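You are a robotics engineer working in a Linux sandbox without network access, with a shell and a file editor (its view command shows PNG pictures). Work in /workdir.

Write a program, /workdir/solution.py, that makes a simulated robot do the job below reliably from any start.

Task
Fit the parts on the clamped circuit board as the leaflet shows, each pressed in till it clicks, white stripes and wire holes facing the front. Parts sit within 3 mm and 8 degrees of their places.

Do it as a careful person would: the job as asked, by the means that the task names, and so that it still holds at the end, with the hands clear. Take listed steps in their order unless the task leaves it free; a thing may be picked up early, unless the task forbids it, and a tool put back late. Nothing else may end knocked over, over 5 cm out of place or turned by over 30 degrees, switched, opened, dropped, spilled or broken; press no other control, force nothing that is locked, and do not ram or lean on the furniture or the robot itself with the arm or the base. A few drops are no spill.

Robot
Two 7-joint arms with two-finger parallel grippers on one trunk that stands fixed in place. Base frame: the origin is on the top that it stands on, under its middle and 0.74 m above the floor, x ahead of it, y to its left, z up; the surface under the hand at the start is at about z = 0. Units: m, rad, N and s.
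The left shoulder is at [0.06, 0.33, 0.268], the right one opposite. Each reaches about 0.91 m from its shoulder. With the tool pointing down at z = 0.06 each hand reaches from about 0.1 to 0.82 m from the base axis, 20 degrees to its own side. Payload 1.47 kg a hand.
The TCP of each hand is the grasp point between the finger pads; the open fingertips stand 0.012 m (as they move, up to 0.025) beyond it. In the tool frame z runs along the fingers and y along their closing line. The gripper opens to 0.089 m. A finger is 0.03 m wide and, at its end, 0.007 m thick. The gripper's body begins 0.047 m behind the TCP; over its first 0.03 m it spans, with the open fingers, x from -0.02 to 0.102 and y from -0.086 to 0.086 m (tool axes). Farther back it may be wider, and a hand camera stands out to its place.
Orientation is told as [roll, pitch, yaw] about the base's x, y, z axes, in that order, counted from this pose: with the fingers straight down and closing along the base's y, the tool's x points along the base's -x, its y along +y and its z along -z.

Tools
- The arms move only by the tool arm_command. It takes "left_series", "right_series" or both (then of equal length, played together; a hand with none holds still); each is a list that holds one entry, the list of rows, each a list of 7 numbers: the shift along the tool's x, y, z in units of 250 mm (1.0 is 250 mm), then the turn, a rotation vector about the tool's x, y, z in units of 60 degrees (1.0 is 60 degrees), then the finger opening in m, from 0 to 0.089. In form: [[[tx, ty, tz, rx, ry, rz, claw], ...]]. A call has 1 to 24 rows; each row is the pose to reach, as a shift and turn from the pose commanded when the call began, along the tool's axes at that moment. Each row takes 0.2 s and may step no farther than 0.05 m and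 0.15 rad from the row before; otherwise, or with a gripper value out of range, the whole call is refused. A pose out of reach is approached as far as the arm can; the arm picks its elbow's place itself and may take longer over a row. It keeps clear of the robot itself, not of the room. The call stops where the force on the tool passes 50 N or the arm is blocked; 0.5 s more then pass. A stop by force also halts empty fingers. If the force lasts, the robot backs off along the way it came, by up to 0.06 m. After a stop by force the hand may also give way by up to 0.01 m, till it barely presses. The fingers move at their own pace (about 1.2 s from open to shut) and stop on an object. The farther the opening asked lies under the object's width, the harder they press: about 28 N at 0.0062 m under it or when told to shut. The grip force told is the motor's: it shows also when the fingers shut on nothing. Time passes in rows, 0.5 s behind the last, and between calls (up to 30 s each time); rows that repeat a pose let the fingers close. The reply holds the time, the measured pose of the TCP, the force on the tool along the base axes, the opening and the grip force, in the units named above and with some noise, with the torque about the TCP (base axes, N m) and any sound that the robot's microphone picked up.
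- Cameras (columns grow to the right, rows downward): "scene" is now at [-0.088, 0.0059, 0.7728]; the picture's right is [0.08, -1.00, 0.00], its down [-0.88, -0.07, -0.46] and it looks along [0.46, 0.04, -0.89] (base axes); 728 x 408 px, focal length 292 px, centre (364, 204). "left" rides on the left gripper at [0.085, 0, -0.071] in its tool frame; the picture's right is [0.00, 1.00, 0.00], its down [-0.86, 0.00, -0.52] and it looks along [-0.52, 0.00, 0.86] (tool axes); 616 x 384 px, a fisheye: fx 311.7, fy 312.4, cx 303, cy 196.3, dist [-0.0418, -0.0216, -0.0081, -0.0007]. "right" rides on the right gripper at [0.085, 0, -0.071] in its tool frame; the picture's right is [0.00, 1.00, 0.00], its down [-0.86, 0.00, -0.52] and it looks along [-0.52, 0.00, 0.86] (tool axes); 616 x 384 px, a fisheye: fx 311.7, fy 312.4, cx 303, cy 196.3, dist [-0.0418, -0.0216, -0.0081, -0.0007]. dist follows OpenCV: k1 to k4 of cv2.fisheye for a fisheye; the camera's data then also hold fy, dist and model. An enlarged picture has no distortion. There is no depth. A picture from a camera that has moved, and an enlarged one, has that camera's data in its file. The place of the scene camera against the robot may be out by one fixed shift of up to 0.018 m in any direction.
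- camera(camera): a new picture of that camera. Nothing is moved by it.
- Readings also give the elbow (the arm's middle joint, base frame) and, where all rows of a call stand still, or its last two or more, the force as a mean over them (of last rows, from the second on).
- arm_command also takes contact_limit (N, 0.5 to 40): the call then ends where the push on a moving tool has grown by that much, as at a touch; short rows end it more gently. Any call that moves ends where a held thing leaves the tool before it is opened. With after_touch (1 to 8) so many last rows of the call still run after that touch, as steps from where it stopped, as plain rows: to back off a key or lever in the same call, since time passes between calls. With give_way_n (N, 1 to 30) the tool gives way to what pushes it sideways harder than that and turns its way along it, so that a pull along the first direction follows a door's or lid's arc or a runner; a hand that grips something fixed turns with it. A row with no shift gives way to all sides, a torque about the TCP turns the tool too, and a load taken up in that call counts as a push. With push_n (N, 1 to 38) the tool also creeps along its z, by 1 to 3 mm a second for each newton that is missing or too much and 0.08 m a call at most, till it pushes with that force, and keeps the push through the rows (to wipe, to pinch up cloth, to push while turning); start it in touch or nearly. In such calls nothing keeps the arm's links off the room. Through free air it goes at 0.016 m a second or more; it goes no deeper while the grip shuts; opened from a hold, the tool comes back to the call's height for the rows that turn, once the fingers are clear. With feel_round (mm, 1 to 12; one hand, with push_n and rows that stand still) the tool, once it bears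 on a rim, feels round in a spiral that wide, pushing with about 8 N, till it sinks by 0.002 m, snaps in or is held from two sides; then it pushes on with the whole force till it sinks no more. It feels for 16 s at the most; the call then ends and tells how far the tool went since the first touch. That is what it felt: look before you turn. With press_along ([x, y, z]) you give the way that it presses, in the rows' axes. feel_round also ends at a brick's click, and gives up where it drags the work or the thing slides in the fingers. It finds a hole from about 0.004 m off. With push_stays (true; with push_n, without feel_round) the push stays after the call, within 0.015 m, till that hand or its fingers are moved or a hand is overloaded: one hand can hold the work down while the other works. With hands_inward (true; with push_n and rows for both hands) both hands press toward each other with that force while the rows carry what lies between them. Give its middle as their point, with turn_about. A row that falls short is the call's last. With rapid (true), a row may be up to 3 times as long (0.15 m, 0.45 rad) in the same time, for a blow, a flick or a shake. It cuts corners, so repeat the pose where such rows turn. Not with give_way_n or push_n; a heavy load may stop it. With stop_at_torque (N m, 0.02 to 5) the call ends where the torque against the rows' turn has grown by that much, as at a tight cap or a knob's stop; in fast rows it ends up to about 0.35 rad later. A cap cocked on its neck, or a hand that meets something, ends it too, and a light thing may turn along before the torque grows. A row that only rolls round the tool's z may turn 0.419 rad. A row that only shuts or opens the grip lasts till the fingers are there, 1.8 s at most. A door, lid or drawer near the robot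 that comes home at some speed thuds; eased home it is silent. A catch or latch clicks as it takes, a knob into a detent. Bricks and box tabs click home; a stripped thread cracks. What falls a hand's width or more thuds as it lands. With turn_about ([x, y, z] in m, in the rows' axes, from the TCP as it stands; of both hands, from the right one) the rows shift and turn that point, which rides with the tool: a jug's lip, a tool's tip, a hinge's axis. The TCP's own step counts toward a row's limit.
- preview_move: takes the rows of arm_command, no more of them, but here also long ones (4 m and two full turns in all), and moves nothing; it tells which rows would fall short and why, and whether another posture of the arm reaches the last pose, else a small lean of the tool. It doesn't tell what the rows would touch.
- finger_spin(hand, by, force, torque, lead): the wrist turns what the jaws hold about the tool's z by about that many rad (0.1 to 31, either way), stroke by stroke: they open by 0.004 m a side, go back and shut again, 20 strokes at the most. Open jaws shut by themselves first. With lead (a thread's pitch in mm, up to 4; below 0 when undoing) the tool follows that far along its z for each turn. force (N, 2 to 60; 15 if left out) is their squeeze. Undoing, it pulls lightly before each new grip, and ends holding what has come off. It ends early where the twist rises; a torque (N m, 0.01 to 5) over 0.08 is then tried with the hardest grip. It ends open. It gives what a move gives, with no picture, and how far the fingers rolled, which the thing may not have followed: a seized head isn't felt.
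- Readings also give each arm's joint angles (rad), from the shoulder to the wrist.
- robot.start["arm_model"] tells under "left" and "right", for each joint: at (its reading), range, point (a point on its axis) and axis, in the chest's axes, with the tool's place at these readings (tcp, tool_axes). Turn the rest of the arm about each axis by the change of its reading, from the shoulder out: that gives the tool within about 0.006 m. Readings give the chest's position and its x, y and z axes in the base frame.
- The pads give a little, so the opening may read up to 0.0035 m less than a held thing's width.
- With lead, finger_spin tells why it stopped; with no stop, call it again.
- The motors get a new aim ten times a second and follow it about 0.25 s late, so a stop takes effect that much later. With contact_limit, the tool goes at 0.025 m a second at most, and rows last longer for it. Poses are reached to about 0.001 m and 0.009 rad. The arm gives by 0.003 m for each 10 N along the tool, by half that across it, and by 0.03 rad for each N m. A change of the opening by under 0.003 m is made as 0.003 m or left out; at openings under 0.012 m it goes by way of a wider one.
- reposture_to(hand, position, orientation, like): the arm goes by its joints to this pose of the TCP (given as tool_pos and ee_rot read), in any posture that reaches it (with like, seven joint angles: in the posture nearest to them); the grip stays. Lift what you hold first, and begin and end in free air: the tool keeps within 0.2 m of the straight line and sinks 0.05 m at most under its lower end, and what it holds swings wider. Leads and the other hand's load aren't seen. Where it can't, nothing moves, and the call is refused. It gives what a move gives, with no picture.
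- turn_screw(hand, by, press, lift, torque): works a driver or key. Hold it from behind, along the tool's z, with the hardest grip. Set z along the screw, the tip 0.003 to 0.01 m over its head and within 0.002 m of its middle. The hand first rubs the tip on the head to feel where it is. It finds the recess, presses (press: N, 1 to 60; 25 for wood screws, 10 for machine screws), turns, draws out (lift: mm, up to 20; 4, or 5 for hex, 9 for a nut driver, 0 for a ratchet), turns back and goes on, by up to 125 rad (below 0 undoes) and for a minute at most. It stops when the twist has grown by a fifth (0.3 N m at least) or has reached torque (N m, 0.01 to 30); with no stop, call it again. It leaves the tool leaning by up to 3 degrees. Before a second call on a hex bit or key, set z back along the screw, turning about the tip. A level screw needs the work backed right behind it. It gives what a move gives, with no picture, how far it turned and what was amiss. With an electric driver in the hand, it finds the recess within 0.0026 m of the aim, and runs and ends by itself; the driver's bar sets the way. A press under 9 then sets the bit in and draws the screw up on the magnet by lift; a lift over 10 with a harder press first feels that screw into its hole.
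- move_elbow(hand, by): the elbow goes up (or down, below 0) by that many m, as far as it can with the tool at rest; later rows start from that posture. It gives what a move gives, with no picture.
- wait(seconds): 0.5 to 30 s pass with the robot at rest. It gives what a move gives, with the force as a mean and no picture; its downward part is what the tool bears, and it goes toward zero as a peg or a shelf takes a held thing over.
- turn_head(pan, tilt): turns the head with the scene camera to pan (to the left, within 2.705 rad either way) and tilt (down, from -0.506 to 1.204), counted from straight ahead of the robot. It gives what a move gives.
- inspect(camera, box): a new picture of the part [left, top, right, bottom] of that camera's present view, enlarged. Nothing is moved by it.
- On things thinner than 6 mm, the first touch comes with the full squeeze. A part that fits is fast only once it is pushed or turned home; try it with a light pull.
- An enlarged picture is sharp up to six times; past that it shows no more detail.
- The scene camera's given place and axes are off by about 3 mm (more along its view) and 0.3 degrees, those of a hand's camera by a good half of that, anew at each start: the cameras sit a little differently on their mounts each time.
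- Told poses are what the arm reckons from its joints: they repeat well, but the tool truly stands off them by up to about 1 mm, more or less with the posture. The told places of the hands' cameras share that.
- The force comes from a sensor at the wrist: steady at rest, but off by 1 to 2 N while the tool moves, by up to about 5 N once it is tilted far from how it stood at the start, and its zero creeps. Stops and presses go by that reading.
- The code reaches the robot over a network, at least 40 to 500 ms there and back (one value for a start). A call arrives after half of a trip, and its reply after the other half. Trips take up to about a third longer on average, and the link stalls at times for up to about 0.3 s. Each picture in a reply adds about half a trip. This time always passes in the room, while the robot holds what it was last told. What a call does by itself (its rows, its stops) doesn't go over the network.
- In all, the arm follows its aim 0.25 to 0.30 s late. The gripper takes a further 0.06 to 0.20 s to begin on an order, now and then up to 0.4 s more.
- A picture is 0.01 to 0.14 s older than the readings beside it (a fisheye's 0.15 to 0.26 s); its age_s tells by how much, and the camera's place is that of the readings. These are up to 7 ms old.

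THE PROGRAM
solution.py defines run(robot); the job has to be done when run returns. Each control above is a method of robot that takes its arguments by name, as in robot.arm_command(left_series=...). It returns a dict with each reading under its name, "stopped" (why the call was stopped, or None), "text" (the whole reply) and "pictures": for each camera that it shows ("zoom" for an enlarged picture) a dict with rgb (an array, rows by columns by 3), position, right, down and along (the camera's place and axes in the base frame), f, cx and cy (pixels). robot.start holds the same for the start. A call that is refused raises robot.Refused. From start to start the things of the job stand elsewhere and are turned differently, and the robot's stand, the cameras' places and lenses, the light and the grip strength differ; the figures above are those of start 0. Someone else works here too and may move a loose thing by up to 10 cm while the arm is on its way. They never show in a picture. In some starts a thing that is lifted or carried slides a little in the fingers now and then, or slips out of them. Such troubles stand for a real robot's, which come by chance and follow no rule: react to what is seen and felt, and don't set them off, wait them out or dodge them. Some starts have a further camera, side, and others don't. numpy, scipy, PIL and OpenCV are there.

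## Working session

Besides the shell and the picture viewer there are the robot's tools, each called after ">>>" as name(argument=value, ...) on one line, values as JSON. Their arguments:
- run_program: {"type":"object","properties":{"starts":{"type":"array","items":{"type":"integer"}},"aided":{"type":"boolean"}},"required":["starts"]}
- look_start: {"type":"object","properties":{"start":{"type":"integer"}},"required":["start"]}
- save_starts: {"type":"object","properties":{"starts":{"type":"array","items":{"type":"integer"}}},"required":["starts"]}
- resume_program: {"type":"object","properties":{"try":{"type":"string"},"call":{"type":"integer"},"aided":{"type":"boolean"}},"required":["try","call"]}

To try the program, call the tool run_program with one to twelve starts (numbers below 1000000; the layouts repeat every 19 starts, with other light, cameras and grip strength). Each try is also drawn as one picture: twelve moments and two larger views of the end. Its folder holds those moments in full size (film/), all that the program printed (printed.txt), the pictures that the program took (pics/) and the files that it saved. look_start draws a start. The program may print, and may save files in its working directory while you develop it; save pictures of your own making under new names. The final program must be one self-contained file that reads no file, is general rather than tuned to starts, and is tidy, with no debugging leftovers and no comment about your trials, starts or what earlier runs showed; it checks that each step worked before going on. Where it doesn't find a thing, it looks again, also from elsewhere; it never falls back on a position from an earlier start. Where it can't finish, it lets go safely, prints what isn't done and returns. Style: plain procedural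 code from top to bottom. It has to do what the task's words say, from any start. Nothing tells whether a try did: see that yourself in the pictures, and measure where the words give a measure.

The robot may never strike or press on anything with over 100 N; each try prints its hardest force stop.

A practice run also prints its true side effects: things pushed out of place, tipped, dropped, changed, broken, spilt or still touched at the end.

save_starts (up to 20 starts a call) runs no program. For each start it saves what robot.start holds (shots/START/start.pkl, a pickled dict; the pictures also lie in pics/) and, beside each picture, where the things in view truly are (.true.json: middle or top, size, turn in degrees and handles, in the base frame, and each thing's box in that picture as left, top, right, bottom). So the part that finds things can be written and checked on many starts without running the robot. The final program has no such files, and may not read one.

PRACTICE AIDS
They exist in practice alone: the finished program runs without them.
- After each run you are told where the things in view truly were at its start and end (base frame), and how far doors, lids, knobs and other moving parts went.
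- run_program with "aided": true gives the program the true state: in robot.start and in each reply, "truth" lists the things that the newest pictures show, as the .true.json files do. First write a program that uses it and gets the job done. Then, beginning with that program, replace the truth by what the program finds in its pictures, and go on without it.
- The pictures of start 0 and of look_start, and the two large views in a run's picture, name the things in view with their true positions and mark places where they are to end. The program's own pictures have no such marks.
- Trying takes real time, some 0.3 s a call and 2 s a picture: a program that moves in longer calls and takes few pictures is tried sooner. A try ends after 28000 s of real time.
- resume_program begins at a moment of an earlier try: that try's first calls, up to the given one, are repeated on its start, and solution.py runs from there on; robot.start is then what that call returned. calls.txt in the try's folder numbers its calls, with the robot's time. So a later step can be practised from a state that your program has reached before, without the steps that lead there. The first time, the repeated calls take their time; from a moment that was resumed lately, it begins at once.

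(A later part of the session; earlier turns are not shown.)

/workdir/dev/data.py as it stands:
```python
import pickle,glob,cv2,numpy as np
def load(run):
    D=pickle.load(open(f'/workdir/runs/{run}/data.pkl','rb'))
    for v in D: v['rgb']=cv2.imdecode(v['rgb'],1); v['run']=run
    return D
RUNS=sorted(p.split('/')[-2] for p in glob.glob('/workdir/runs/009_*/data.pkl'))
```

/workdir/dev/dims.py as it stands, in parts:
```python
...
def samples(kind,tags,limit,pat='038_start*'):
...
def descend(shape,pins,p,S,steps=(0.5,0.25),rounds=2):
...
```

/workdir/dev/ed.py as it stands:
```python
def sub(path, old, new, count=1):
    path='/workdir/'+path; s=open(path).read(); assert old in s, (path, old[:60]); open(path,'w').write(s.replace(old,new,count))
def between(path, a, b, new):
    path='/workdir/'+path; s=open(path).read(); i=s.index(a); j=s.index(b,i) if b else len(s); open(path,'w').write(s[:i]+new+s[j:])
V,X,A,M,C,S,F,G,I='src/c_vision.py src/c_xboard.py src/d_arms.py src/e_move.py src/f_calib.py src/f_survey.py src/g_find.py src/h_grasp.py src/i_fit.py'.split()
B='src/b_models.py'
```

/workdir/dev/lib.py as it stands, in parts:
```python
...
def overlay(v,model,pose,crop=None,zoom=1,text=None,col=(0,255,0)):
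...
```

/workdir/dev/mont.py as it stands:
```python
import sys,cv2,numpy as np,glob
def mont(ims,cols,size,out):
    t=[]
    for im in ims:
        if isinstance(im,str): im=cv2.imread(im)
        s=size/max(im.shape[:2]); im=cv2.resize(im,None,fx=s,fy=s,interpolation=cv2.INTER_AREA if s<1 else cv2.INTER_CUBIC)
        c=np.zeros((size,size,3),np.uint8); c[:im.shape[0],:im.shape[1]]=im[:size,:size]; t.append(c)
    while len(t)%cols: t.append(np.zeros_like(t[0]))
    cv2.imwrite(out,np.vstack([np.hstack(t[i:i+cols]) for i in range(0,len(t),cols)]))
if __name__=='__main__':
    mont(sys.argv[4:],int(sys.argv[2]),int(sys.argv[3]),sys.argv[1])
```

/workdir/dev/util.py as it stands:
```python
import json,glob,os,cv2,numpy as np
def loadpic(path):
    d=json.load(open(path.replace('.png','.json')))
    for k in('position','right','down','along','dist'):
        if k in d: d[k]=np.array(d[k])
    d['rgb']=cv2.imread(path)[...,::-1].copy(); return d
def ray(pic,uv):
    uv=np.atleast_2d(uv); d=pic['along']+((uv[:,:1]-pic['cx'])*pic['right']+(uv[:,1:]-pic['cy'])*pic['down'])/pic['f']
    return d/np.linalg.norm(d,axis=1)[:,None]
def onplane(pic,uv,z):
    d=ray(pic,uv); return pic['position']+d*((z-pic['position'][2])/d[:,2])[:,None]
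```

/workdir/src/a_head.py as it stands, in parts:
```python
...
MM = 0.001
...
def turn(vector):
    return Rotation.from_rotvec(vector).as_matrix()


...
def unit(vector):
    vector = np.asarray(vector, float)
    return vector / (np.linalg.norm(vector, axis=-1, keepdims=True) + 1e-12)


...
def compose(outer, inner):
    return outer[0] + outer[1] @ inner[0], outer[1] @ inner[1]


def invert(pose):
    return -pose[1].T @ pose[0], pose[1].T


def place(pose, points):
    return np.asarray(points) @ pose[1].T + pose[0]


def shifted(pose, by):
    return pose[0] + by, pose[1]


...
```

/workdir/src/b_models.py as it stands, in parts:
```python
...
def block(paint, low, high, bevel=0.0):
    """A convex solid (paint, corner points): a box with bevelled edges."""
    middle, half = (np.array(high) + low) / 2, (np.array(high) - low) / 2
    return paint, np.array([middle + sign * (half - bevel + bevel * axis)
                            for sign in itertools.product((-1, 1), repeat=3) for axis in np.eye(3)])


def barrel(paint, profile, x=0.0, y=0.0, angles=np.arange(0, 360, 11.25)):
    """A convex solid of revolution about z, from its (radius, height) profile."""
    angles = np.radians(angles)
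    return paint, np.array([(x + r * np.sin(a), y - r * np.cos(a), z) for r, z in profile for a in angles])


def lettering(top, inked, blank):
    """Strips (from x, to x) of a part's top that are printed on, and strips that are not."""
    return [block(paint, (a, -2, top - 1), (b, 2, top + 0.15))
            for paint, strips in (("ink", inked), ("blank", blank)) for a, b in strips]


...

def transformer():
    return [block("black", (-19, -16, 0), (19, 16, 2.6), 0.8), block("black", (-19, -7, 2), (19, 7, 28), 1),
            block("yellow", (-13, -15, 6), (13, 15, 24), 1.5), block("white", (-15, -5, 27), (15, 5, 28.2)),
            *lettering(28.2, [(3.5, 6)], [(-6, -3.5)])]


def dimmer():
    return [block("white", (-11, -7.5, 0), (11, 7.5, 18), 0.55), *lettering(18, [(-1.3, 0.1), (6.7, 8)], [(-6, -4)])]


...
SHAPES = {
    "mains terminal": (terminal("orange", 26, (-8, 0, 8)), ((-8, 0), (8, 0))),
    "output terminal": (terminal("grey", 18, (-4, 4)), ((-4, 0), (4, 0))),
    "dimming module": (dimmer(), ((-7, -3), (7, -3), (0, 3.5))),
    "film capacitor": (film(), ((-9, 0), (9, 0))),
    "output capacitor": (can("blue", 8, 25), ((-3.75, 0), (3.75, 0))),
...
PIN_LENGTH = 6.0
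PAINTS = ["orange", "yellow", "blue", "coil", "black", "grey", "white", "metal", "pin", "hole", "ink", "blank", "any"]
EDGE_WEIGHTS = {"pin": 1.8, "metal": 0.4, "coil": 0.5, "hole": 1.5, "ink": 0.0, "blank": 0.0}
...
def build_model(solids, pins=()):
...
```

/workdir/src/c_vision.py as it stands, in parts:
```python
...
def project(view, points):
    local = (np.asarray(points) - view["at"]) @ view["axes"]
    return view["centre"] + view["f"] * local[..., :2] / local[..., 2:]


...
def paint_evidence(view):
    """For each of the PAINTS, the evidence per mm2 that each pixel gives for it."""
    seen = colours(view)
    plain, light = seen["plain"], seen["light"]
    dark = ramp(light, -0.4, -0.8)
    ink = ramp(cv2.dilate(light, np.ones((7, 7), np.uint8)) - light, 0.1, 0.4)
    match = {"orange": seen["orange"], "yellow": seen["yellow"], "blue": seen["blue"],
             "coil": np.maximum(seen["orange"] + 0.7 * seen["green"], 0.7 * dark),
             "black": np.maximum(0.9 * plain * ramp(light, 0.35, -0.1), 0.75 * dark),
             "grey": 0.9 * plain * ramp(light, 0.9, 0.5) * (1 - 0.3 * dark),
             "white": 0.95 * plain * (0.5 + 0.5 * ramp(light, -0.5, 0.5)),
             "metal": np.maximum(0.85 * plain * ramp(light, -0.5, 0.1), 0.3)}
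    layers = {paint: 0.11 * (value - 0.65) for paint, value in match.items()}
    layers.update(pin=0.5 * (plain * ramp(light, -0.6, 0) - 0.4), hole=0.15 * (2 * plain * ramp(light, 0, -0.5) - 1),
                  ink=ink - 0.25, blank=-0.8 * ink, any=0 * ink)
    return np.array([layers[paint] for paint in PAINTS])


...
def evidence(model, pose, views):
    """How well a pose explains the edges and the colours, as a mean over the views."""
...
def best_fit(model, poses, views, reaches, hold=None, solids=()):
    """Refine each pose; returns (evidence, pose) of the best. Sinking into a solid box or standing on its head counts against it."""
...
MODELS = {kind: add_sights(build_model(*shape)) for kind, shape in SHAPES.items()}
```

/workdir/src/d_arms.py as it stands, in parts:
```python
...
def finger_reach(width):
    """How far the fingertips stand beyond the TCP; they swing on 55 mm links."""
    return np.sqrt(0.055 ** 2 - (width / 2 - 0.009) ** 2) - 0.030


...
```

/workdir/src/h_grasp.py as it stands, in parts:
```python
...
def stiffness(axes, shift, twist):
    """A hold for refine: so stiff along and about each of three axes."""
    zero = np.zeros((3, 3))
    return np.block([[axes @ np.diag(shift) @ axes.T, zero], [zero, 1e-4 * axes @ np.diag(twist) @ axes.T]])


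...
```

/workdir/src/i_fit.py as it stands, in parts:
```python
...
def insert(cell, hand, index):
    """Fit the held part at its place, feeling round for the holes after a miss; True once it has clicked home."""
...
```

View /workdir/pics/m.png

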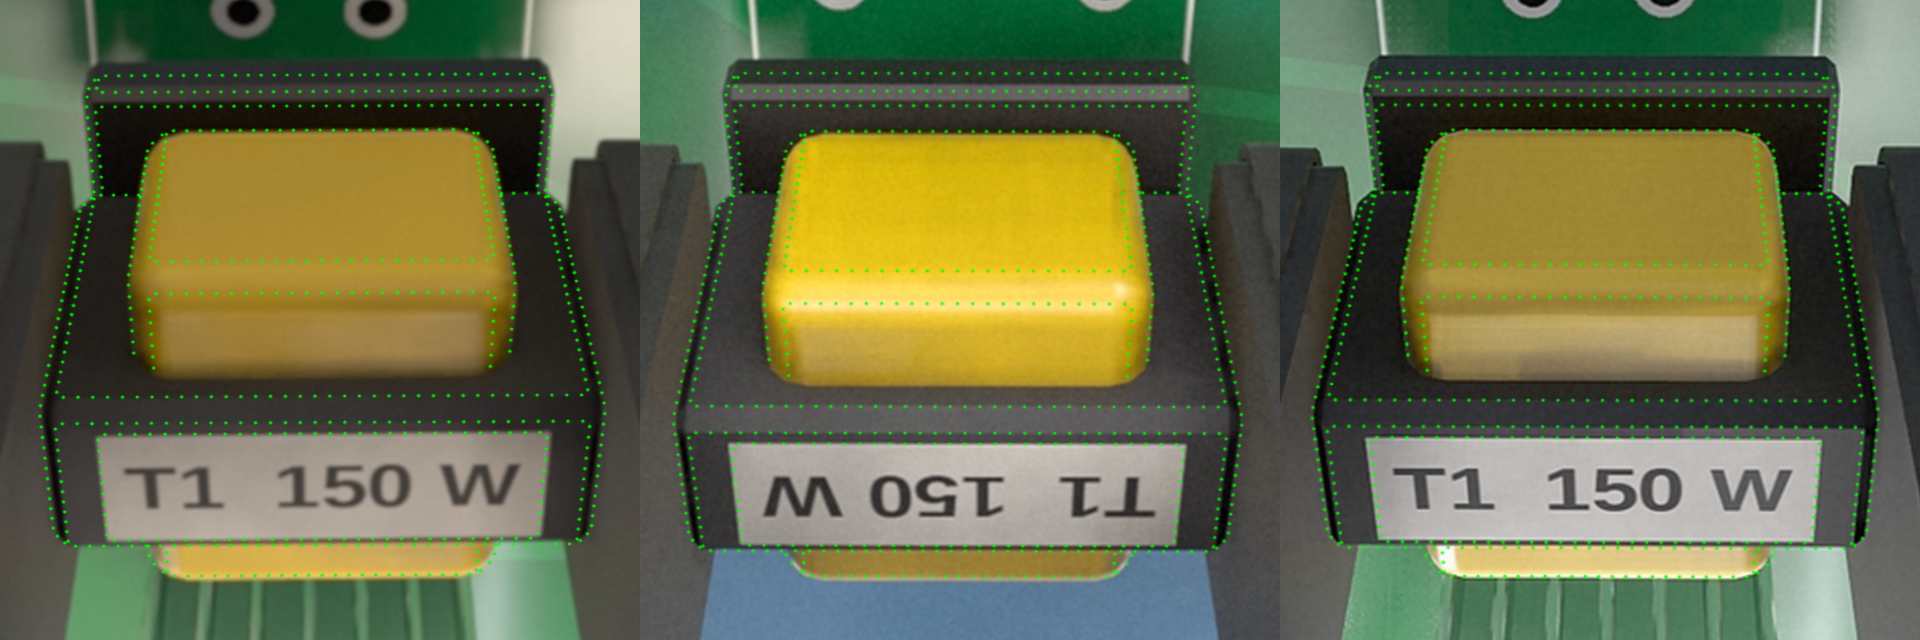

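```bash
cd /workdir/dev && export OMP_NUM_THREADS=1 OPENBLAS_NUM_THREADS=1; python - <<'EOF'
import glob,json
seen={}
for f in glob.glob('/workdir/shots/*/pics/*.true.json')+glob.glob('/workdir/shots/*/*.true.json'):
    d=json.load(open(f)); T=d if isinstance(d,list) else d.get('things',d)
    for t in T:
        seen.setdefault(t['name'],set()).add((tuple(t.get('size',())),t.get('centre',t.get('top',[0,0,0]))[2]))
for k,v in seen.items():
    if any(w in k for w in ('transf','choke','cool','capac','termin','dimm')): print(k,sorted(v)[:5])
EOF
cat > t1.py <<'EOF'
from dims import *
def shape(p):
    h=p['h']
    return [block("black", (-p['bx'], -p['by'], 0), (p['bx'], p['by'], p['bz']), p['bb']), block("black", (-p['cx'], -p['cy'], p['bz']-1), (p['cx'], p['cy'], h), p['cb']),
            block("yellow", (-p['yx'], -p['yy'], h-p['yz0']), (p['yx'], p['yy'], h-p['yz1']), p['yb']), block("white", (-15, -5, h-1), (15, 5, h+0.2))]
for h,bz in ((29,5),(30,5),(30,6)):
    S=samples('transformer',('examine',),10)+samples('transformer',('lastlook',),10)+samples('transformer',('inhand',),8)
    for D in S: D['pose']=compose(D['start'] if D['name'][2]=='inhand' else D['pose'],(np.array([0,0,28-h])*MM,np.eye(3)))
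    p=dict(h=h,bx=18,by=16,bz=bz,bb=0.8,cx=19,cy=7,cb=1.2,yx=13,yy=15,yz0=22.5,yz1=4,yb=1.5)
    descend(shape,SHAPES['transformer'][1],p,S)
    print([round(D['pose'][0][2]/MM,1) for D in S[:10]])
EOF
python t1.py
```

```text
mains terminal [((0.026, 0.014, 0.023), 0.007), ((0.026, 0.014, 0.023), 0.009)]
film capacitor [((0.026, 0.012, 0.026), 0.006), ((0.026, 0.012, 0.026), 0.014), ((0.026, 0.012, 0.026), 0.02)]
ring choke [((0.028, 0.02, 0.034), 0.009), ((0.028, 0.02, 0.034), 0.012), ((0.028, 0.02, 0.034), 0.013), ((0.028, 0.02, 0.034), 0.015)]
dimming module [((0.022, 0.015, 0.024), 0.008), ((0.022, 0.015, 0.024), 0.012), ((0.022, 0.015, 0.024), 0.016)]
bulk capacitor [((0.022, 0.022, 0.041), 0.011), ((0.022, 0.022, 0.041), 0.014), ((0.022, 0.022, 0.041), 0.016), ((0.022, 0.022, 0.041), 0.017), ((0.022, 0.022, 0.041), 0.027)]
power transformer [((0.038, 0.032, 0.035), 0.017), ((0.038, 0.032, 0.035), 0.019)]
transistor cooler [((0.034, 0.016, 0.036), 0.008), ((0.034, 0.016, 0.036), 0.01), ((0.034, 0.016, 0.036), 0.011), ((0.034, 0.016, 0.036), 0.012)]
output capacitor [((0.016, 0.016, 0.031), 0.008), ((0.016, 0.016, 0.031), 0.016)]
output terminal [((0.018, 0.014, 0.023), 0.007)]
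start 152.2429407611158
0.5 161.3 {'h': 30.0, 'bx': 18, 'by': 16, 'bz': 5.5, 'bb': 0.8, 'cx': 19, 'cy': 7, 'cb': 1.2, 'yx': 13, 'yy': 15, 'yz0': 22.0, 'yz1': 4, 'yb': 1.5}
0.5 161.3 {'h': 30.0, 'bx': 18, 'by': 16, 'bz': 5.5, 'bb': 0.8, 'cx': 19, 'cy': 7, 'cb': 1.2, 'yx': 13, 'yy': 15, 'yz0': 22.0, 'yz1': 4, 'yb': 1.5}
0.25 163.2 {'h': 29.75, 'bx': 18, 'by': 16, 'bz': 5.5, 'bb': 0.8, 'cx': 19, 'cy': 7, 'cb': 1.2, 'yx': 12.75, 'yy': 15, 'yz0': 21.75, 'yz1': 3.75, 'yb': 1.5}
0.25 163.7 {'h': 29.5, 'bx': 18, 'by': 16, 'bz': 5.5, 'bb': 0.8, 'cx': 19, 'cy': 7, 'cb': 1.2, 'yx': 12.75, 'yy': 15, 'yz0': 21.75, 'yz1': 3.5, 'yb': 1.5}
[np.float64(4.3), np.float64(5.1), np.float64(5.0), np.float64(5.1), np.float64(4.1), np.float64(5.6), np.float64(5.8), np.float64(4.8), np.float64(7.3), np.float64(4.3)]
start 156.36432838929073
0.5 161.2 {'h': 30, 'bx': 18, 'by': 16, 'bz': 5.5, 'bb': 0.8, 'cx': 19, 'cy': 7, 'cb': 1.2, 'yx': 13, 'yy': 15, 'yz0': 22.0, 'yz1': 4, 'yb': 1.5}
0.5 161.2 {'h': 30, 'bx': 18, 'by': 16, 'bz': 5.5, 'bb': 0.8, 'cx': 19, 'cy': 7, 'cb': 1.2, 'yx': 13, 'yy': 15, 'yz0': 22.0, 'yz1': 4, 'yb': 1.5}
0.25 163.1 {'h': 29.75, 'bx': 18, 'by': 16, 'bz': 5.5, 'bb': 0.8, 'cx': 19, 'cy': 7, 'cb': 1.2, 'yx': 12.75, 'yy': 15, 'yz0': 21.75, 'yz1': 3.75, 'yb': 1.5}
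0.25 164.0 {'h': 29.5, 'bx': 18, 'by': 16, 'bz': 5.5, 'bb': 0.8, 'cx': 19, 'cy': 7, 'cb': 1.2, 'yx': 12.75, 'yy': 15, 'yz0': 21.75, 'yz1': 3.5, 'yb': 1.5}
[np.float64(4.3), np.float64(5.1), np.float64(5.0), np.float64(5.1), np.float64(4.1), np.float64(5.6), np.float64(5.8), np.float64(4.8), np.float64(7.3), np.float64(4.3)]
start 157.2222450190503
0.5 159.7 {'h': 30.5, 'bx': 18, 'by': 16, 'bz': 6, 'bb': 0.8, 'cx': 19, 'cy': 7, 'cb': 1.2, 'yx': 13, 'yy': 15, 'yz0': 22.0, 'yz1': 4, 'yb': 1.5}
0.5 161.3 {'h': 30.0, 'bx': 18, 'by': 16, 'bz': 5.5, 'bb': 0.8, 'cx': 19, 'cy': 7, 'cb': 1.2, 'yx': 13, 'yy': 15, 'yz0': 22.0, 'yz1': 4, 'yb': 1.5}
0.25 163.2 {'h': 29.75, 'bx': 18, 'by': 16, 'bz': 5.5, 'bb': 0.8, 'cx': 19, 'cy': 7, 'cb': 1.2, 'yx': 12.75, 'yy': 15, 'yz0': 21.75, 'yz1': 3.75, 'yb': 1.5}
0.25 163.7 {'h': 29.5, 'bx': 18, 'by': 16, 'bz': 5.5, 'bb': 0.8, 'cx': 19, 'cy': 7, 'cb': 1.2, 'yx': 12.75, 'yy': 15, 'yz0': 21.75, 'yz1': 3.75, 'yb': 1.5}
[np.float64(4.3), np.float64(5.2), np.float64(5.1), np.float64(5.1), np.float64(4.1), np.float64(5.7), np.float64(5.8), np.float64(4.8), np.float64(7.3), np.float64(4.4)]
```

```bash
cd /workdir/dev && export OMP_NUM_THREADS=1 OPENBLAS_NUM_THREADS=1; cat > t1.py <<'EOF'
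from dims import *
def shape(p):
    h=29
    return [block("black", (-p['bx'], -p['by'], 0), (p['bx'], p['by'], p['bz']), p['bb']), block("black", (-p['cx'], -p['cy'], p['bz']-1), (p['cx'], p['cy'], h), p['cb']),
            block("yellow", (-p['yx'], -p['yy'], p['yz0']), (p['yx'], p['yy'], p['yz1']), p['yb']), block("white", (-15, -5, h-1), (15, 5, h+0.2))]
S=samples('transformer',('examine',),10)+samples('transformer',('lastlook',),10)+samples('transformer',('inhand',),8)
for D in S: D['pose']=compose(D['start'] if D['name'][2]=='inhand' else D['pose'],(np.array([0,0,-1])*MM,np.eye(3)))
p=dict(bx=18,by=16,bz=5,bb=0.8,cx=19,cy=7,cb=1.2,yx=13,yy=15,yz0=7.25,yz1=25.25,yb=1.5)
descend(shape,SHAPES['transformer'][1],p,S,(0.25,))
S=samples('ring choke',('lastlook',),4)+samples('ring choke',('inhand',),8)
ims=[]
for D in S:
    v=D['views'][0]; m=MODELS['ring choke']; print(D['name'])
    im=overlay(v,m,shifted(D['pose'],0),22,2,col=(0,255,0)) if 0 else None
    im=np.clip((v['rgb'][...,::-1]/255.)**0.7*255,0,255).astype(np.uint8)
    c=project(v,place(D['pose'],m['middle'])); h=int(23*MM*v['f']/np.linalg.norm(D['pose'][0]-v['at']))
    ims.append(cv2.resize(cv2.getRectSubPix(im,(2*h,2*h),tuple(c.tolist())),(480,480),interpolation=cv2.INTER_CUBIC))
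cv2.imwrite('../pics/m.png',np.vstack([np.hstack(ims[i:i+4]) for i in (0,4,8)]))
EOF
python t1.py
```

```text
start 159.35455511487524
0.25 161.6 {'bx': 18, 'by': 16.25, 'bz': 5.25, 'bb': 0.8, 'cx': 19, 'cy': 7, 'cb': 1.2, 'yx': 12.75, 'yy': 15, 'yz0': 7.25, 'yz1': 25.5, 'yb': 1.5}
0.25 165.3 {'bx': 18, 'by': 16.0, 'bz': 5.25, 'bb': 0.8, 'cx': 19, 'cy': 7, 'cb': 1.2, 'yx': 12.75, 'yy': 14.75, 'yz0': 7.25, 'yz1': 25.75, 'yb': 1.5}
('038_start58', 45, 'lastlook')
('038_start61', 72, 'lastlook')
('038_start63', 49, 'lastlook')
('038_start69', 41, 'lastlook')
('038_start58', 46, 'inhand')
('038_start60', 40, 'inhand')
('038_start61', 68, 'inhand')
('038_start63', 46, 'inhand')
('038_start64', 35, 'inhand')
('038_start67', 40, 'inhand')
('038_start69', 47, 'inhand')
('038_start73', 55, 'inhand')
```

View /workdir/pics/m.png

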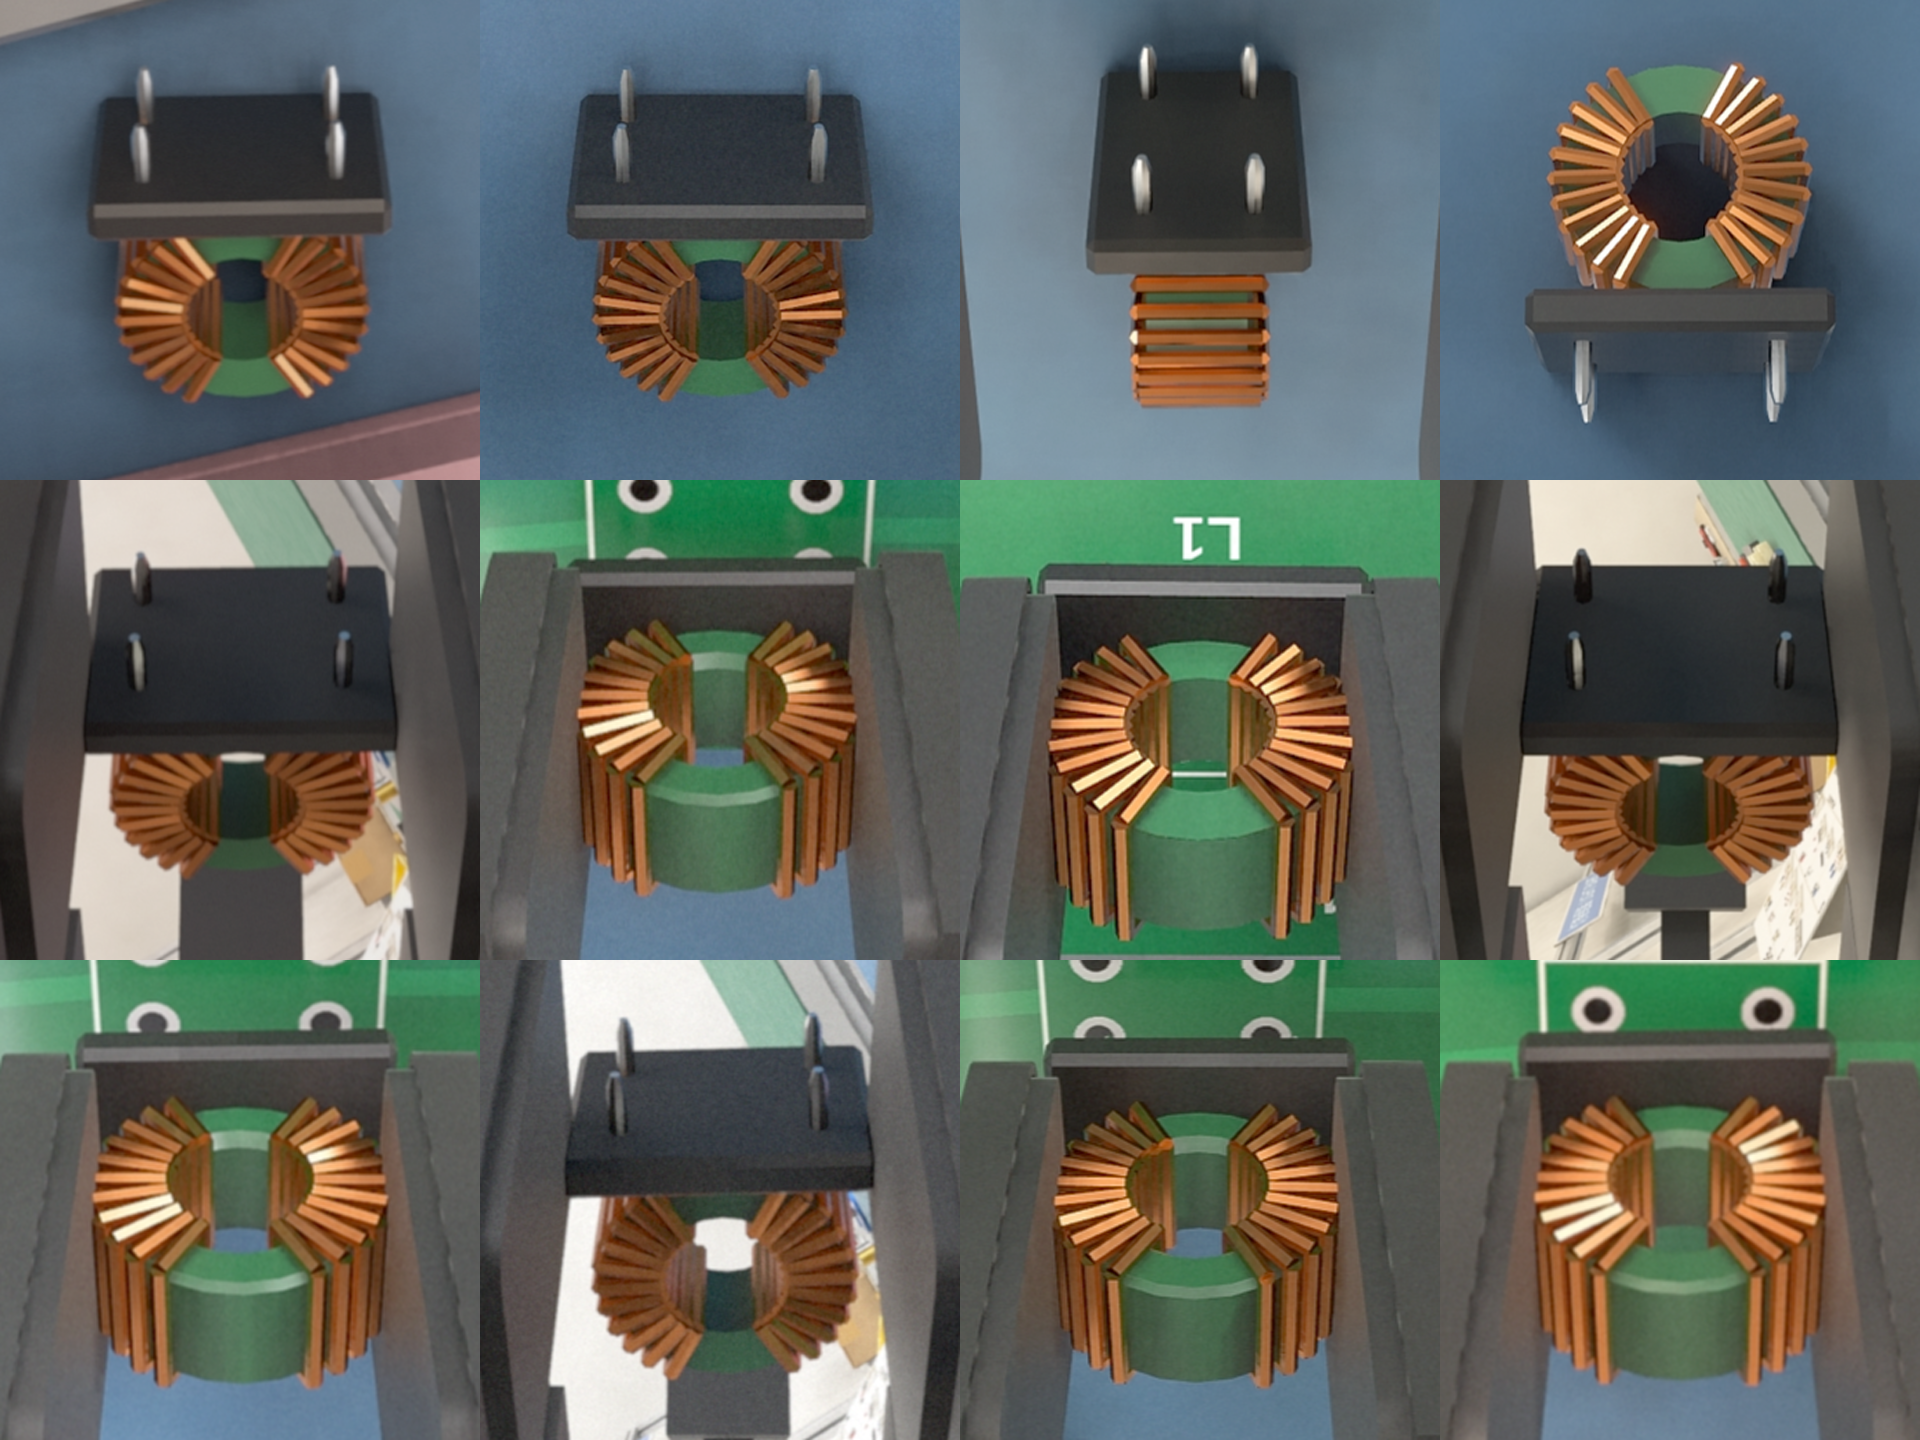

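```bash
cd /workdir && python - <<'EOF'
import sys; sys.path.insert(0,'dev')
from ed import *
between(B,'def transformer():','def dimmer():','''def transformer():
    return [block("black", (-18, -16, 0), (18, 16, 5.2), 0.8), block("black", (-19, -7, 4), (19, 7, 29), 1.2),
            block("yellow", (-12.8, -14.8, 7.3), (12.8, 14.8, 25.6), 1.5), block("white", (-15, -5, 28), (15, 5, 29.2)),
            *lettering(29.2, [(3.5, 6)], [(-6, -3.5)])]


''')
sub(B,'PAINTS = ["orange", "yellow", "blue", "coil", ','PAINTS = ["orange", "yellow", "blue", "coil", "core", ')
sub(V,'''             "coil": np.maximum(seen["orange"] + 0.7 * seen["green"], 0.7 * dark),
''','''             "coil": np.maximum(seen["orange"] + 0.5 * seen["green"], 0.7 * dark),
             "core": np.maximum(seen["green"] + 0.5 * seen["orange"], 0.7 * dark),
''')
EOF
sed -n '/^def transformer/,/^def film/p' src/b_models.py; cd dev; export OMP_NUM_THREADS=1 OPENBLAS_NUM_THREADS=1; cat > t1.py <<'EOF'
from dims import *
def shape(p):
    R,t,b=p['R'],p['t'],p['b']
    ring=[barrel("core", ((R-b, -t), (R, b-t), (R, t-b), (R-b, t)),angles=np.arange(0,360,15)), barrel("any", ((p['r'], -t-0.1), (p['r'], t+0.1)), angles=np.arange(0, 360, 22.5))]
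    W,T,a=p['W'],p['T'],p['a']*6
    for side in (90,270):
        ring.append(barrel("coil", ((p['w'],-T),(W-0.4, -T), (W, 0.4-T), (W, T-0.4), (W-0.4, T),(p['w'],T)),angles=side+np.linspace(-a,a,9)))
    return [block("black", (-14, -10, 0), (14, 10, p['bz']), p['bb'])] + [(paint, points[:, [0, 2, 1]] + (0, 0, p['c'])) for paint, points in ring]
p=dict(c=16,R=11.5,t=5,b=0.8,r=6,W=12.5,w=5,T=6.3,a=10.5,bz=4,bb=0.7)
pins=SHAPES['ring choke'][1]
m=build_model(shape(p),pins)
S=samples('ring choke',('lastlook',),4)+samples('ring choke',('inhand',),8)
ims=[]
for D in S:
    v=D['views'][0]; T=v['tool']; mid=place(D['pose'],m['middle'])
    starts=[compose((mid+dz*MM*unit(mid-v['at']),turn(a*T[1][:,1])),shifted(D['pose'],-mid)) for a in (-0.2,-0.1,0,0.1,0.2) for dz in (-4,0,4)]
    sc,pose=best_fit(m,starts,[v],(1.5,0.8,0.5))
    print(D['name'],round(sc),round(evidence(MODELS['ring choke'],D['pose'],[v])))
    ims.append(cv2.resize(overlay(v,m,pose,23,2),(480,480),interpolation=cv2.INTER_AREA))
cv2.imwrite('../pics/m.png',np.vstack([np.hstack(ims[i:i+4]) for i in (0,4,8)]))
EOF
python t1.py
```

```text
def transformer():
    return [block("black", (-18, -16, 0), (18, 16, 5.2), 0.8), block("black", (-19, -7, 4), (19, 7, 29), 1.2),
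            block("yellow", (-12.8, -14.8, 7.3), (12.8, 14.8, 25.6), 1.5), block("white", (-15, -5, 28), (15, 5, 29.2)),
            *lettering(29.2, [(3.5, 6)], [(-6, -3.5)])]


def dimmer():
    return [block("white", (-11, -7.5, 0), (11, 7.5, 18), 0.55), *lettering(18, [(-1.3, 0.1), (6.7, 8)], [(-6, -4)])]


def film():
('038_start58', 45, 'lastlook') 102 88
('038_start61', 72, 'lastlook') 114 106
('038_start63', 49, 'lastlook') 100 102
('038_start69', 41, 'lastlook') 88 79
('038_start58', 46, 'inhand') 79 75
('038_start60', 40, 'inhand') 47 16
('038_start61', 68, 'inhand') 34 26
('038_start63', 46, 'inhand') 81 81
('038_start64', 35, 'inhand') 48 25
('038_start67', 40, 'inhand') 88 63
('038_start69', 47, 'inhand') 50 25
('038_start73', 55, 'inhand') 49 25
```

View /workdir/pics/m.png

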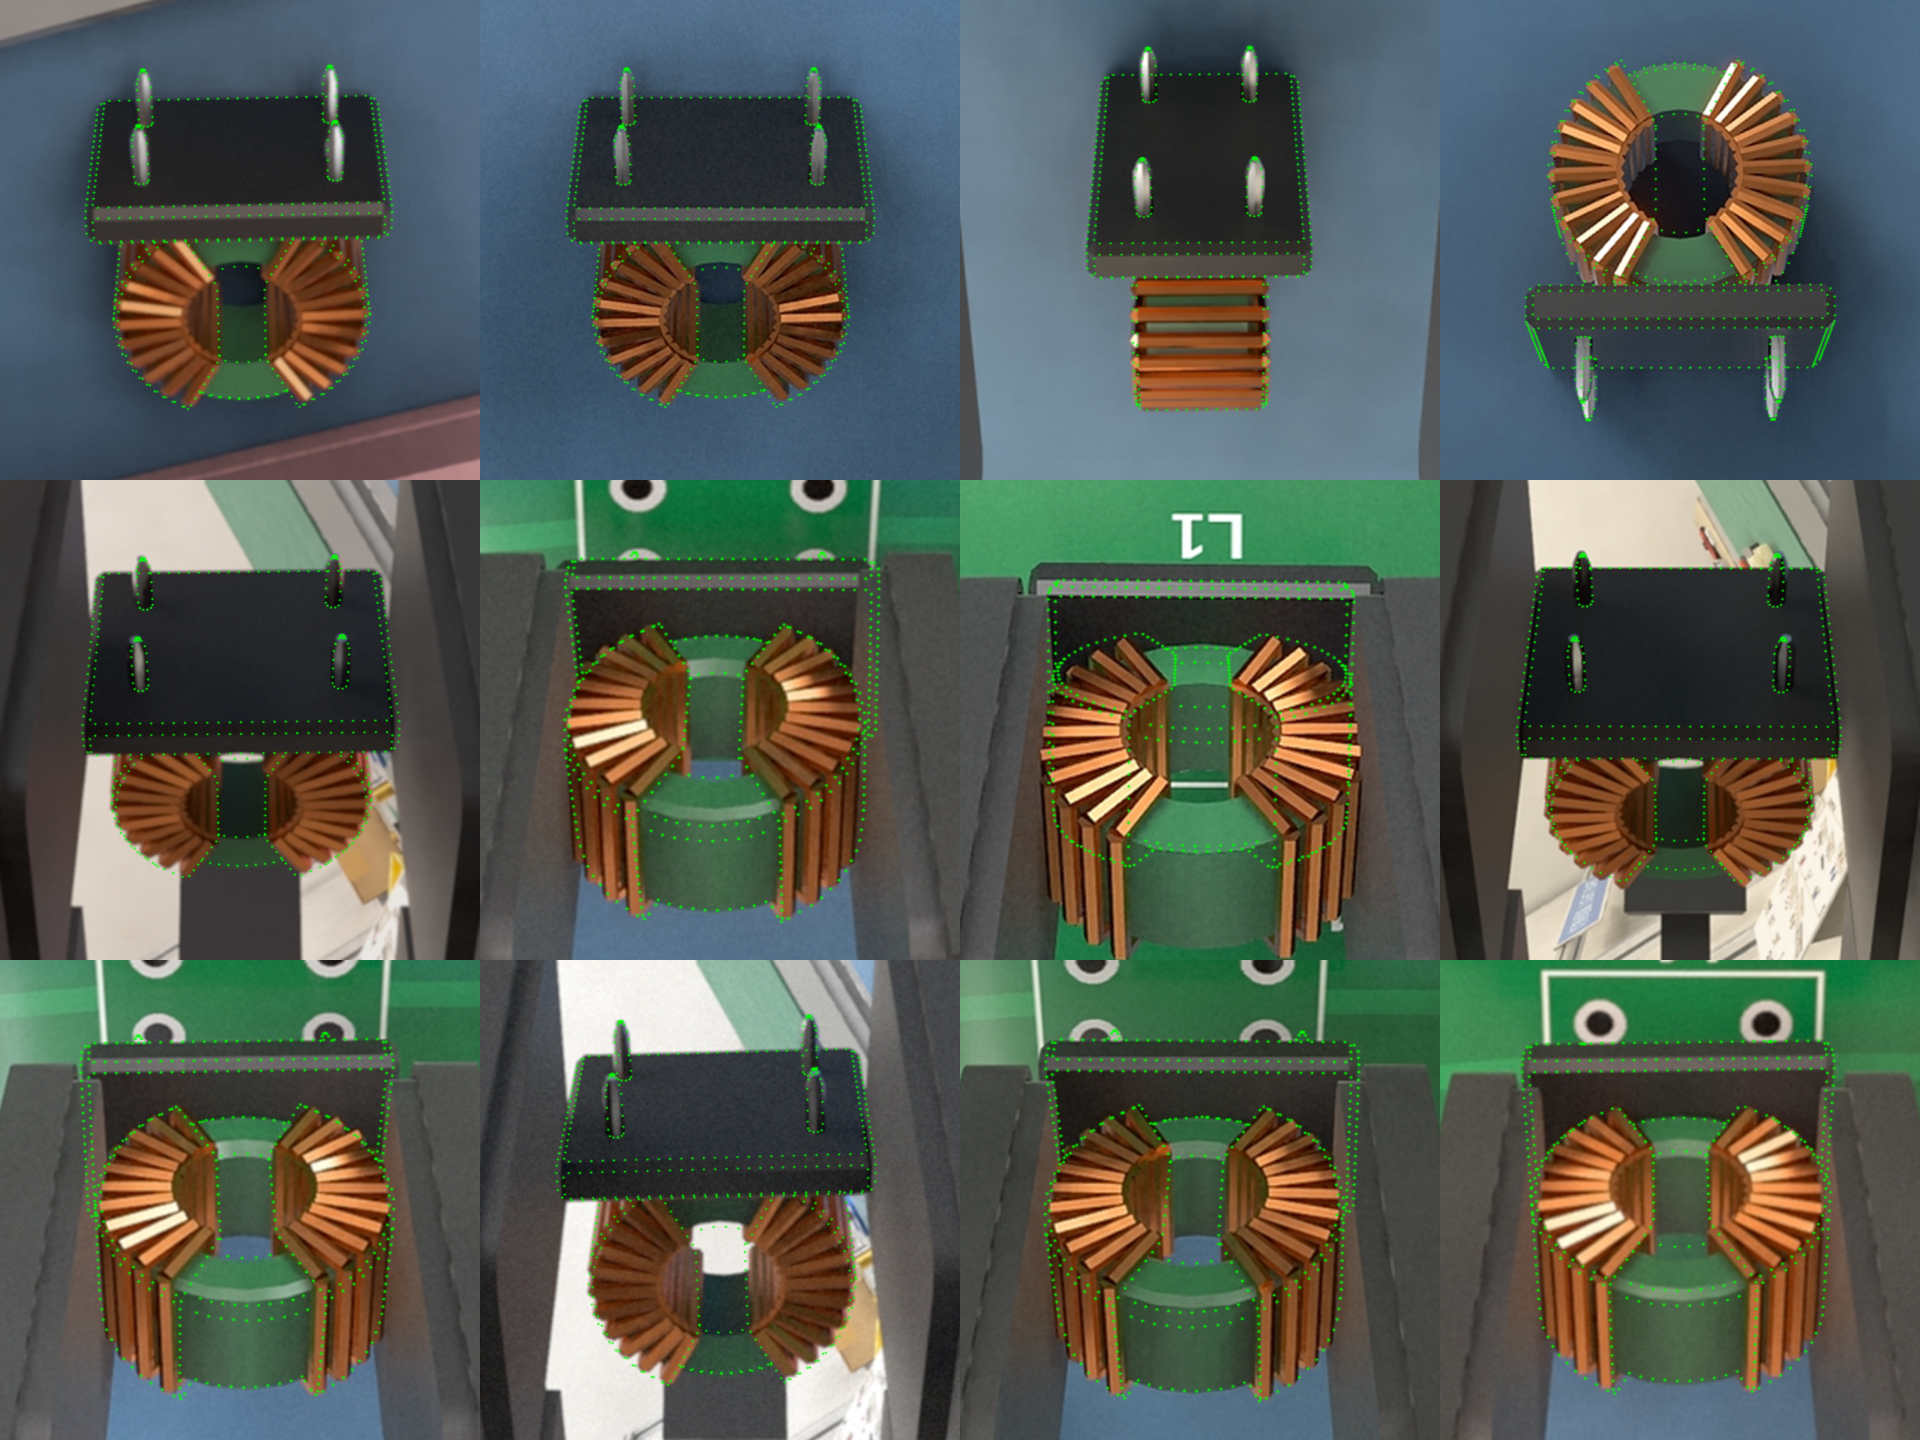

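```bash
cd /workdir/dev; export OMP_NUM_THREADS=1 OPENBLAS_NUM_THREADS=1; cat > t1.py <<'EOF'
from dims import *
import lib,dims
fe=find_edges
def find_edges2(view,pose,edges,reach):
    pts,ac,off,s=fe(view,pose,edges,reach)
    if view.get('inhand'):
        loc=place(invert(view['tool']),pts); e=place(invert(view['tool']),view['at'])
        t=np.minimum(1,(finger_reach(view['width'])-e[2])/(loc[:,2]-e[2]))
        q=e+(loc-e)*t[:,None]
        s=s*~((np.abs(q[:,1])>view['width']/2+0.8*MM)&(q[:,0]<0.015))
    return pts,ac,off,s
lib.find_edges=dims.find_edges=find_edges2
def shape(p):
    R,t,b=p['R'],p['t'],p['b']
    ring=[barrel("core", ((R-b, -t), (R, b-t), (R, t-b), (R-b, t)),angles=np.arange(0,360,15)), barrel("any", ((p['r'], -t-0.1), (p['r'], t+0.1)), angles=np.arange(0, 360, 22.5))]
    W,T,a=p['W'],p['T'],p['a']*6
    for side in (90,270):
        ring.append(barrel("coil", ((p['w'],-T),(W-0.4, -T), (W, 0.4-T), (W, T-0.4), (W-0.4, T),(p['w'],T)),angles=side+np.linspace(-a,a,9)))
    return [block("black", (-14, -10, 0), (14, 10, p['bz']), p['bb'])] + [(paint, points[:, [0, 2, 1]] + (0, 0, p['c'])) for paint, points in ring]
p=dict(c=16,R=11.5,t=5,b=0.8,r=6,W=12.5,w=5,T=6.3,a=10.5,bz=4,bb=0.7)
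pins=SHAPES['ring choke'][1]
if __name__=='__main__':
  m=build_model(shape(p),pins)
  S=samples('ring choke',('lastlook',),10)+samples('ring choke',('examine',),10)
  S=[D for D in S if evidence(m,D['pose'],D['views'])>35]; print(len(S))
  p=descend(shape,pins,p,S)
  m=build_model(shape(p),pins)
  ims=[]
  for D in samples('ring choke',('inhand',),60):
    v=D['views'][0]; T=v['tool']; mid=place(D['start'],m['middle']); v['inhand']=True
    s=compose(invert(T),D['start'])
    if abs(s[1][2,2])<0.7: continue
    out=[]
    for a in (-0.2,-0.1,0,0.1,0.2):
        st=compose((mid,turn(a*T[1][:,1])),shifted(D['start'],-mid))
        sc,pose=best_fit(m,[st],[v],(1.5,0.8,0.5),stiffness(T[1],(1.5,10,1.5),(300,3,300)))
        b=compose(invert(T),pose)
        out.append((sc,np.degrees(np.arcsin(b[1][0,2])),b[0]/MM,pose))
    best=max(out,key=lambda o:o[0])
    print(D['name'],'start tilt',round(np.degrees(np.arcsin(s[1][0,2])),1),(s[0]/MM).round(1),[f'{o[0]:.0f}@{o[1]:+.1f}' for o in out],best[2].round(1))
    ims.append(cv2.resize(overlay(v,m,best[3],23,2),(480,480),interpolation=cv2.INTER_AREA))
  ims=ims[::3]
  cv2.imwrite('../pics/m.png',np.vstack([np.hstack(ims[i:i+4]) for i in (0,4)]))
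EOF
python t1.py
```

```text
15
start 79.75054129821893
0.5 80.4 {'c': 16, 'R': 11.5, 't': 5.5, 'b': 0.8, 'r': 6, 'W': 12.5, 'w': 5, 'T': 6.3, 'a': 10.0, 'bz': 4, 'bb': 0.7}
0.5 80.4 {'c': 16, 'R': 11.5, 't': 5.5, 'b': 0.8, 'r': 6, 'W': 12.5, 'w': 5, 'T': 6.3, 'a': 10.0, 'bz': 4, 'bb': 0.7}
0.25 80.8 {'c': 16, 'R': 11.5, 't': 5.5, 'b': 0.8, 'r': 6, 'W': 12.25, 'w': 5, 'T': 6.3, 'a': 10.5, 'bz': 4, 'bb': 0.7}
0.25 81.5 {'c': 16, 'R': 11.25, 't': 5.5, 'b': 0.8, 'r': 6, 'W': 12.25, 'w': 5, 'T': 6.3, 'a': 10.25, 'bz': 4, 'bb': 0.7}
('038_start58', 47, 'inhand') start tilt 3.4 [-1.3 -0.  31.7] ['23@+10.8', '26@+8.9', '24@+7.4', '14@+3.2', '5@-7.1'] [-2.7  0.  31.4]
('038_start58', 48, 'inhand') start tilt 4.8 [-5.7 -0.  35.8] ['22@+15.7', '37@+6.4', '46@+3.0', '46@+1.7', '32@-3.5'] [-5.3  0.  35.8]
('038_start58', 52, 'inhand') start tilt -0.2 [-0.3 -0.  32.6] ['15@+9.3', '20@+5.3', '23@+0.6', '18@-2.1', '10@-11.4'] [-0.5  0.1 32.7]
('038_start60', 40, 'inhand') start tilt 4.1 [-1.3  0.  31.8] ['31@+10.6', '35@+8.6', '36@+7.1', '27@+3.8', '11@-5.5'] [-2.2  0.  31.9]
('038_start60', 41, 'inhand') start tilt 5.1 [-1.1  0.  31. ] ['15@+15.4', '33@+9.7', '34@+8.2', '24@+4.2', '9@-4.8'] [-1.9  0.1 31.1]
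('038_start61', 65, 'inhand') start tilt 0.0 [-0.5  0.  32.5] ['34@+9.4', '35@+7.9', '28@+5.5', '41@-3.4', '30@-7.2'] [ 0.5 -0.  33.1]
('038_start61', 66, 'inhand') start tilt 15.4 [-6.7  0.  35. ] ['10@+24.9', '14@+20.5', '23@+11.6', '30@+9.7', '40@+3.8'] [-4.2  0.1 35.6]
('038_start61', 67, 'inhand') start tilt 15.5 [-2.8  0.  30.6] ['7@+24.9', '15@+16.3', '18@+15.1', '31@+10.0', '28@+8.0'] [-1.5  0.  31.3]
('038_start61', 68, 'inhand') start tilt 32.3 [-8.2  0.  35.9] ['9@+39.8', '9@+39.4', '15@+31.1', '24@+27.2', '21@+26.1'] [-7.   0.1 36.8]
('038_start61', 69, 'inhand') start tilt 33.3 [-4.9  0.  32.1] ['5@+40.6', '6@+40.0', '13@+33.1', '22@+29.4', '19@+27.9'] [-4.1  0.1 32.7]
('038_start61', 70, 'inhand') start tilt 33.7 [-7.8 -0.  35.3] ['10@+40.0', '12@+39.5', '16@+31.7', '29@+27.8', '26@+26.8'] [-6.6  0.  36.1]
('038_start62', 64, 'inhand') start tilt 12.3 [-4.3 -0.  32.5] ['19@+22.6', '33@+14.6', '37@+12.4', '35@+11.4', '21@+6.3'] [-4.7  0.  32.3]
('038_start63', 51, 'inhand') start tilt 2.4 [-1.4 -0.  30.6] ['14@+13.6', '15@+9.5', '15@+5.9', '11@+0.3', '3@-8.9'] [-3.3  0.  30.1]
('038_start63', 52, 'inhand') start tilt 2.8 [-6.5  0.  35.1] ['15@+14.5', '23@+6.9', '26@+2.9', '26@-2.0', '17@-6.1'] [-5.2  0.1 35.3]
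('038_start64', 35, 'inhand') start tilt 0.3 [ 0.5 -0.  35.3] ['23@+7.8', '34@+3.8', '35@+1.2', '34@-0.6', '19@-7.9'] [-0.5  0.  35. ]
('038_start64', 36, 'inhand') start tilt 11.9 [-5.4 -0.  37.6] ['12@+28.4', '23@+16.5', '26@+12.5', '37@+4.7', '42@-1.7'] [-2.5 -0.  37.9]
('038_start64', 37, 'inhand') start tilt 11.0 [-4.1 -0.1 36.1] ['11@+25.3', '20@+16.7', '34@+7.1', '39@+5.7', '51@-0.9'] [-1.6  0.  36.4]
('038_start66', 34, 'inhand') start tilt 4.0 [-1.5  0.  31.1] ['21@+13.4', '36@+7.8', '36@+4.9', '29@+2.7', '15@-6.0'] [-2.   0.1 31.2]
('038_start67', 41, 'inhand') start tilt -12.5 [ 5.7  0.  33. ] ['22@-3.0', '29@-7.2', '34@-11.6', '18@-18.9', '19@-23.3'] [ 4.9  0.1 32.9]
('038_start69', 45, 'inhand') start tilt -0.1 [ 0.6 -0.  33. ] ['30@+8.7', '33@+7.2', '22@+3.7', '36@-1.9', '24@-8.8'] [ 1.3  0.1 33.8]
('038_start69', 46, 'inhand') start tilt -0.6 [-2.5  0.1 38.9] ['24@+7.4', '33@+2.8', '36@-3.1', '35@-6.1', '41@-10.8'] [-0.8  0.2 38.4]
('038_start69', 47, 'inhand') start tilt -1.0 [ 1.1  0.2 34.2] ['35@+5.0', '43@+2.7', '45@-0.7', '42@-2.5', '29@-9.1'] [ 0.8  0.3 34.2]
('038_start70', 34, 'inhand') start tilt 0.5 [ 0.1 -0.  33.1] ['26@+6.0', '34@+3.6', '38@+0.7', '35@-0.9', '21@-8.4'] [-0.3 -0.  33. ]
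('038_start73', 54, 'inhand') start tilt -0.2 [ 0.9  0.  34.2] ['26@+9.2', '36@+3.8', '33@+1.4', '28@-1.1', '15@-9.6'] [ 0.4  0.1 34.3]
('038_start73', 55, 'inhand') start tilt 11.7 [-4.2  0.  37.2] ['12@+25.5', '25@+16.4', '37@+6.5', '41@+5.2', '41@+2.3'] [-3.3  0.  37.1]
('038_start73', 56, 'inhand') start tilt 11.1 [-2.4  0.  35.1] ['9@+24.4', '20@+16.7', '31@+7.8', '34@+6.6', '44@-0.5'] [ 0.   0.2 35.7]
('038_start73', 57, 'inhand') start tilt 10.2 [-4.9  0.1 38.4] ['17@+23.1', '16@+17.7', '36@+5.4', '43@+2.7', '41@+1.0'] [-3.8  0.1 38.2]
('038_start73', 58, 'inhand') start tilt 9.9 [-1.7  0.1 34.6] ['6@+23.8', '19@+15.5', '31@+7.9', '42@+2.6', '46@-0.4'] [ 0.3  0.2 35.2]
('038_start73', 59, 'inhand') start tilt 10.1 [-4.6  0.1 37.9] ['14@+23.1', '26@+15.6', '39@+5.4', '42@+3.4', '42@+1.4'] [-3.6  0.1 37.7]
('038_start75', 34, 'inhand') start tilt -10.9 [ 4.2  0.  34.3] ['26@+3.2', '17@-0.9', '4@-7.8', '-12@-13.2', '2@-23.5'] [ 1.1  0.1 34.5]
('038_start75', 35, 'inhand') start tilt -10.7 [ 1.   0.1 40.4] ['28@-1.5', '30@-5.7', '35@-12.0', '40@-16.4', '35@-21.8'] [ 2.3  0.  40.1]
```

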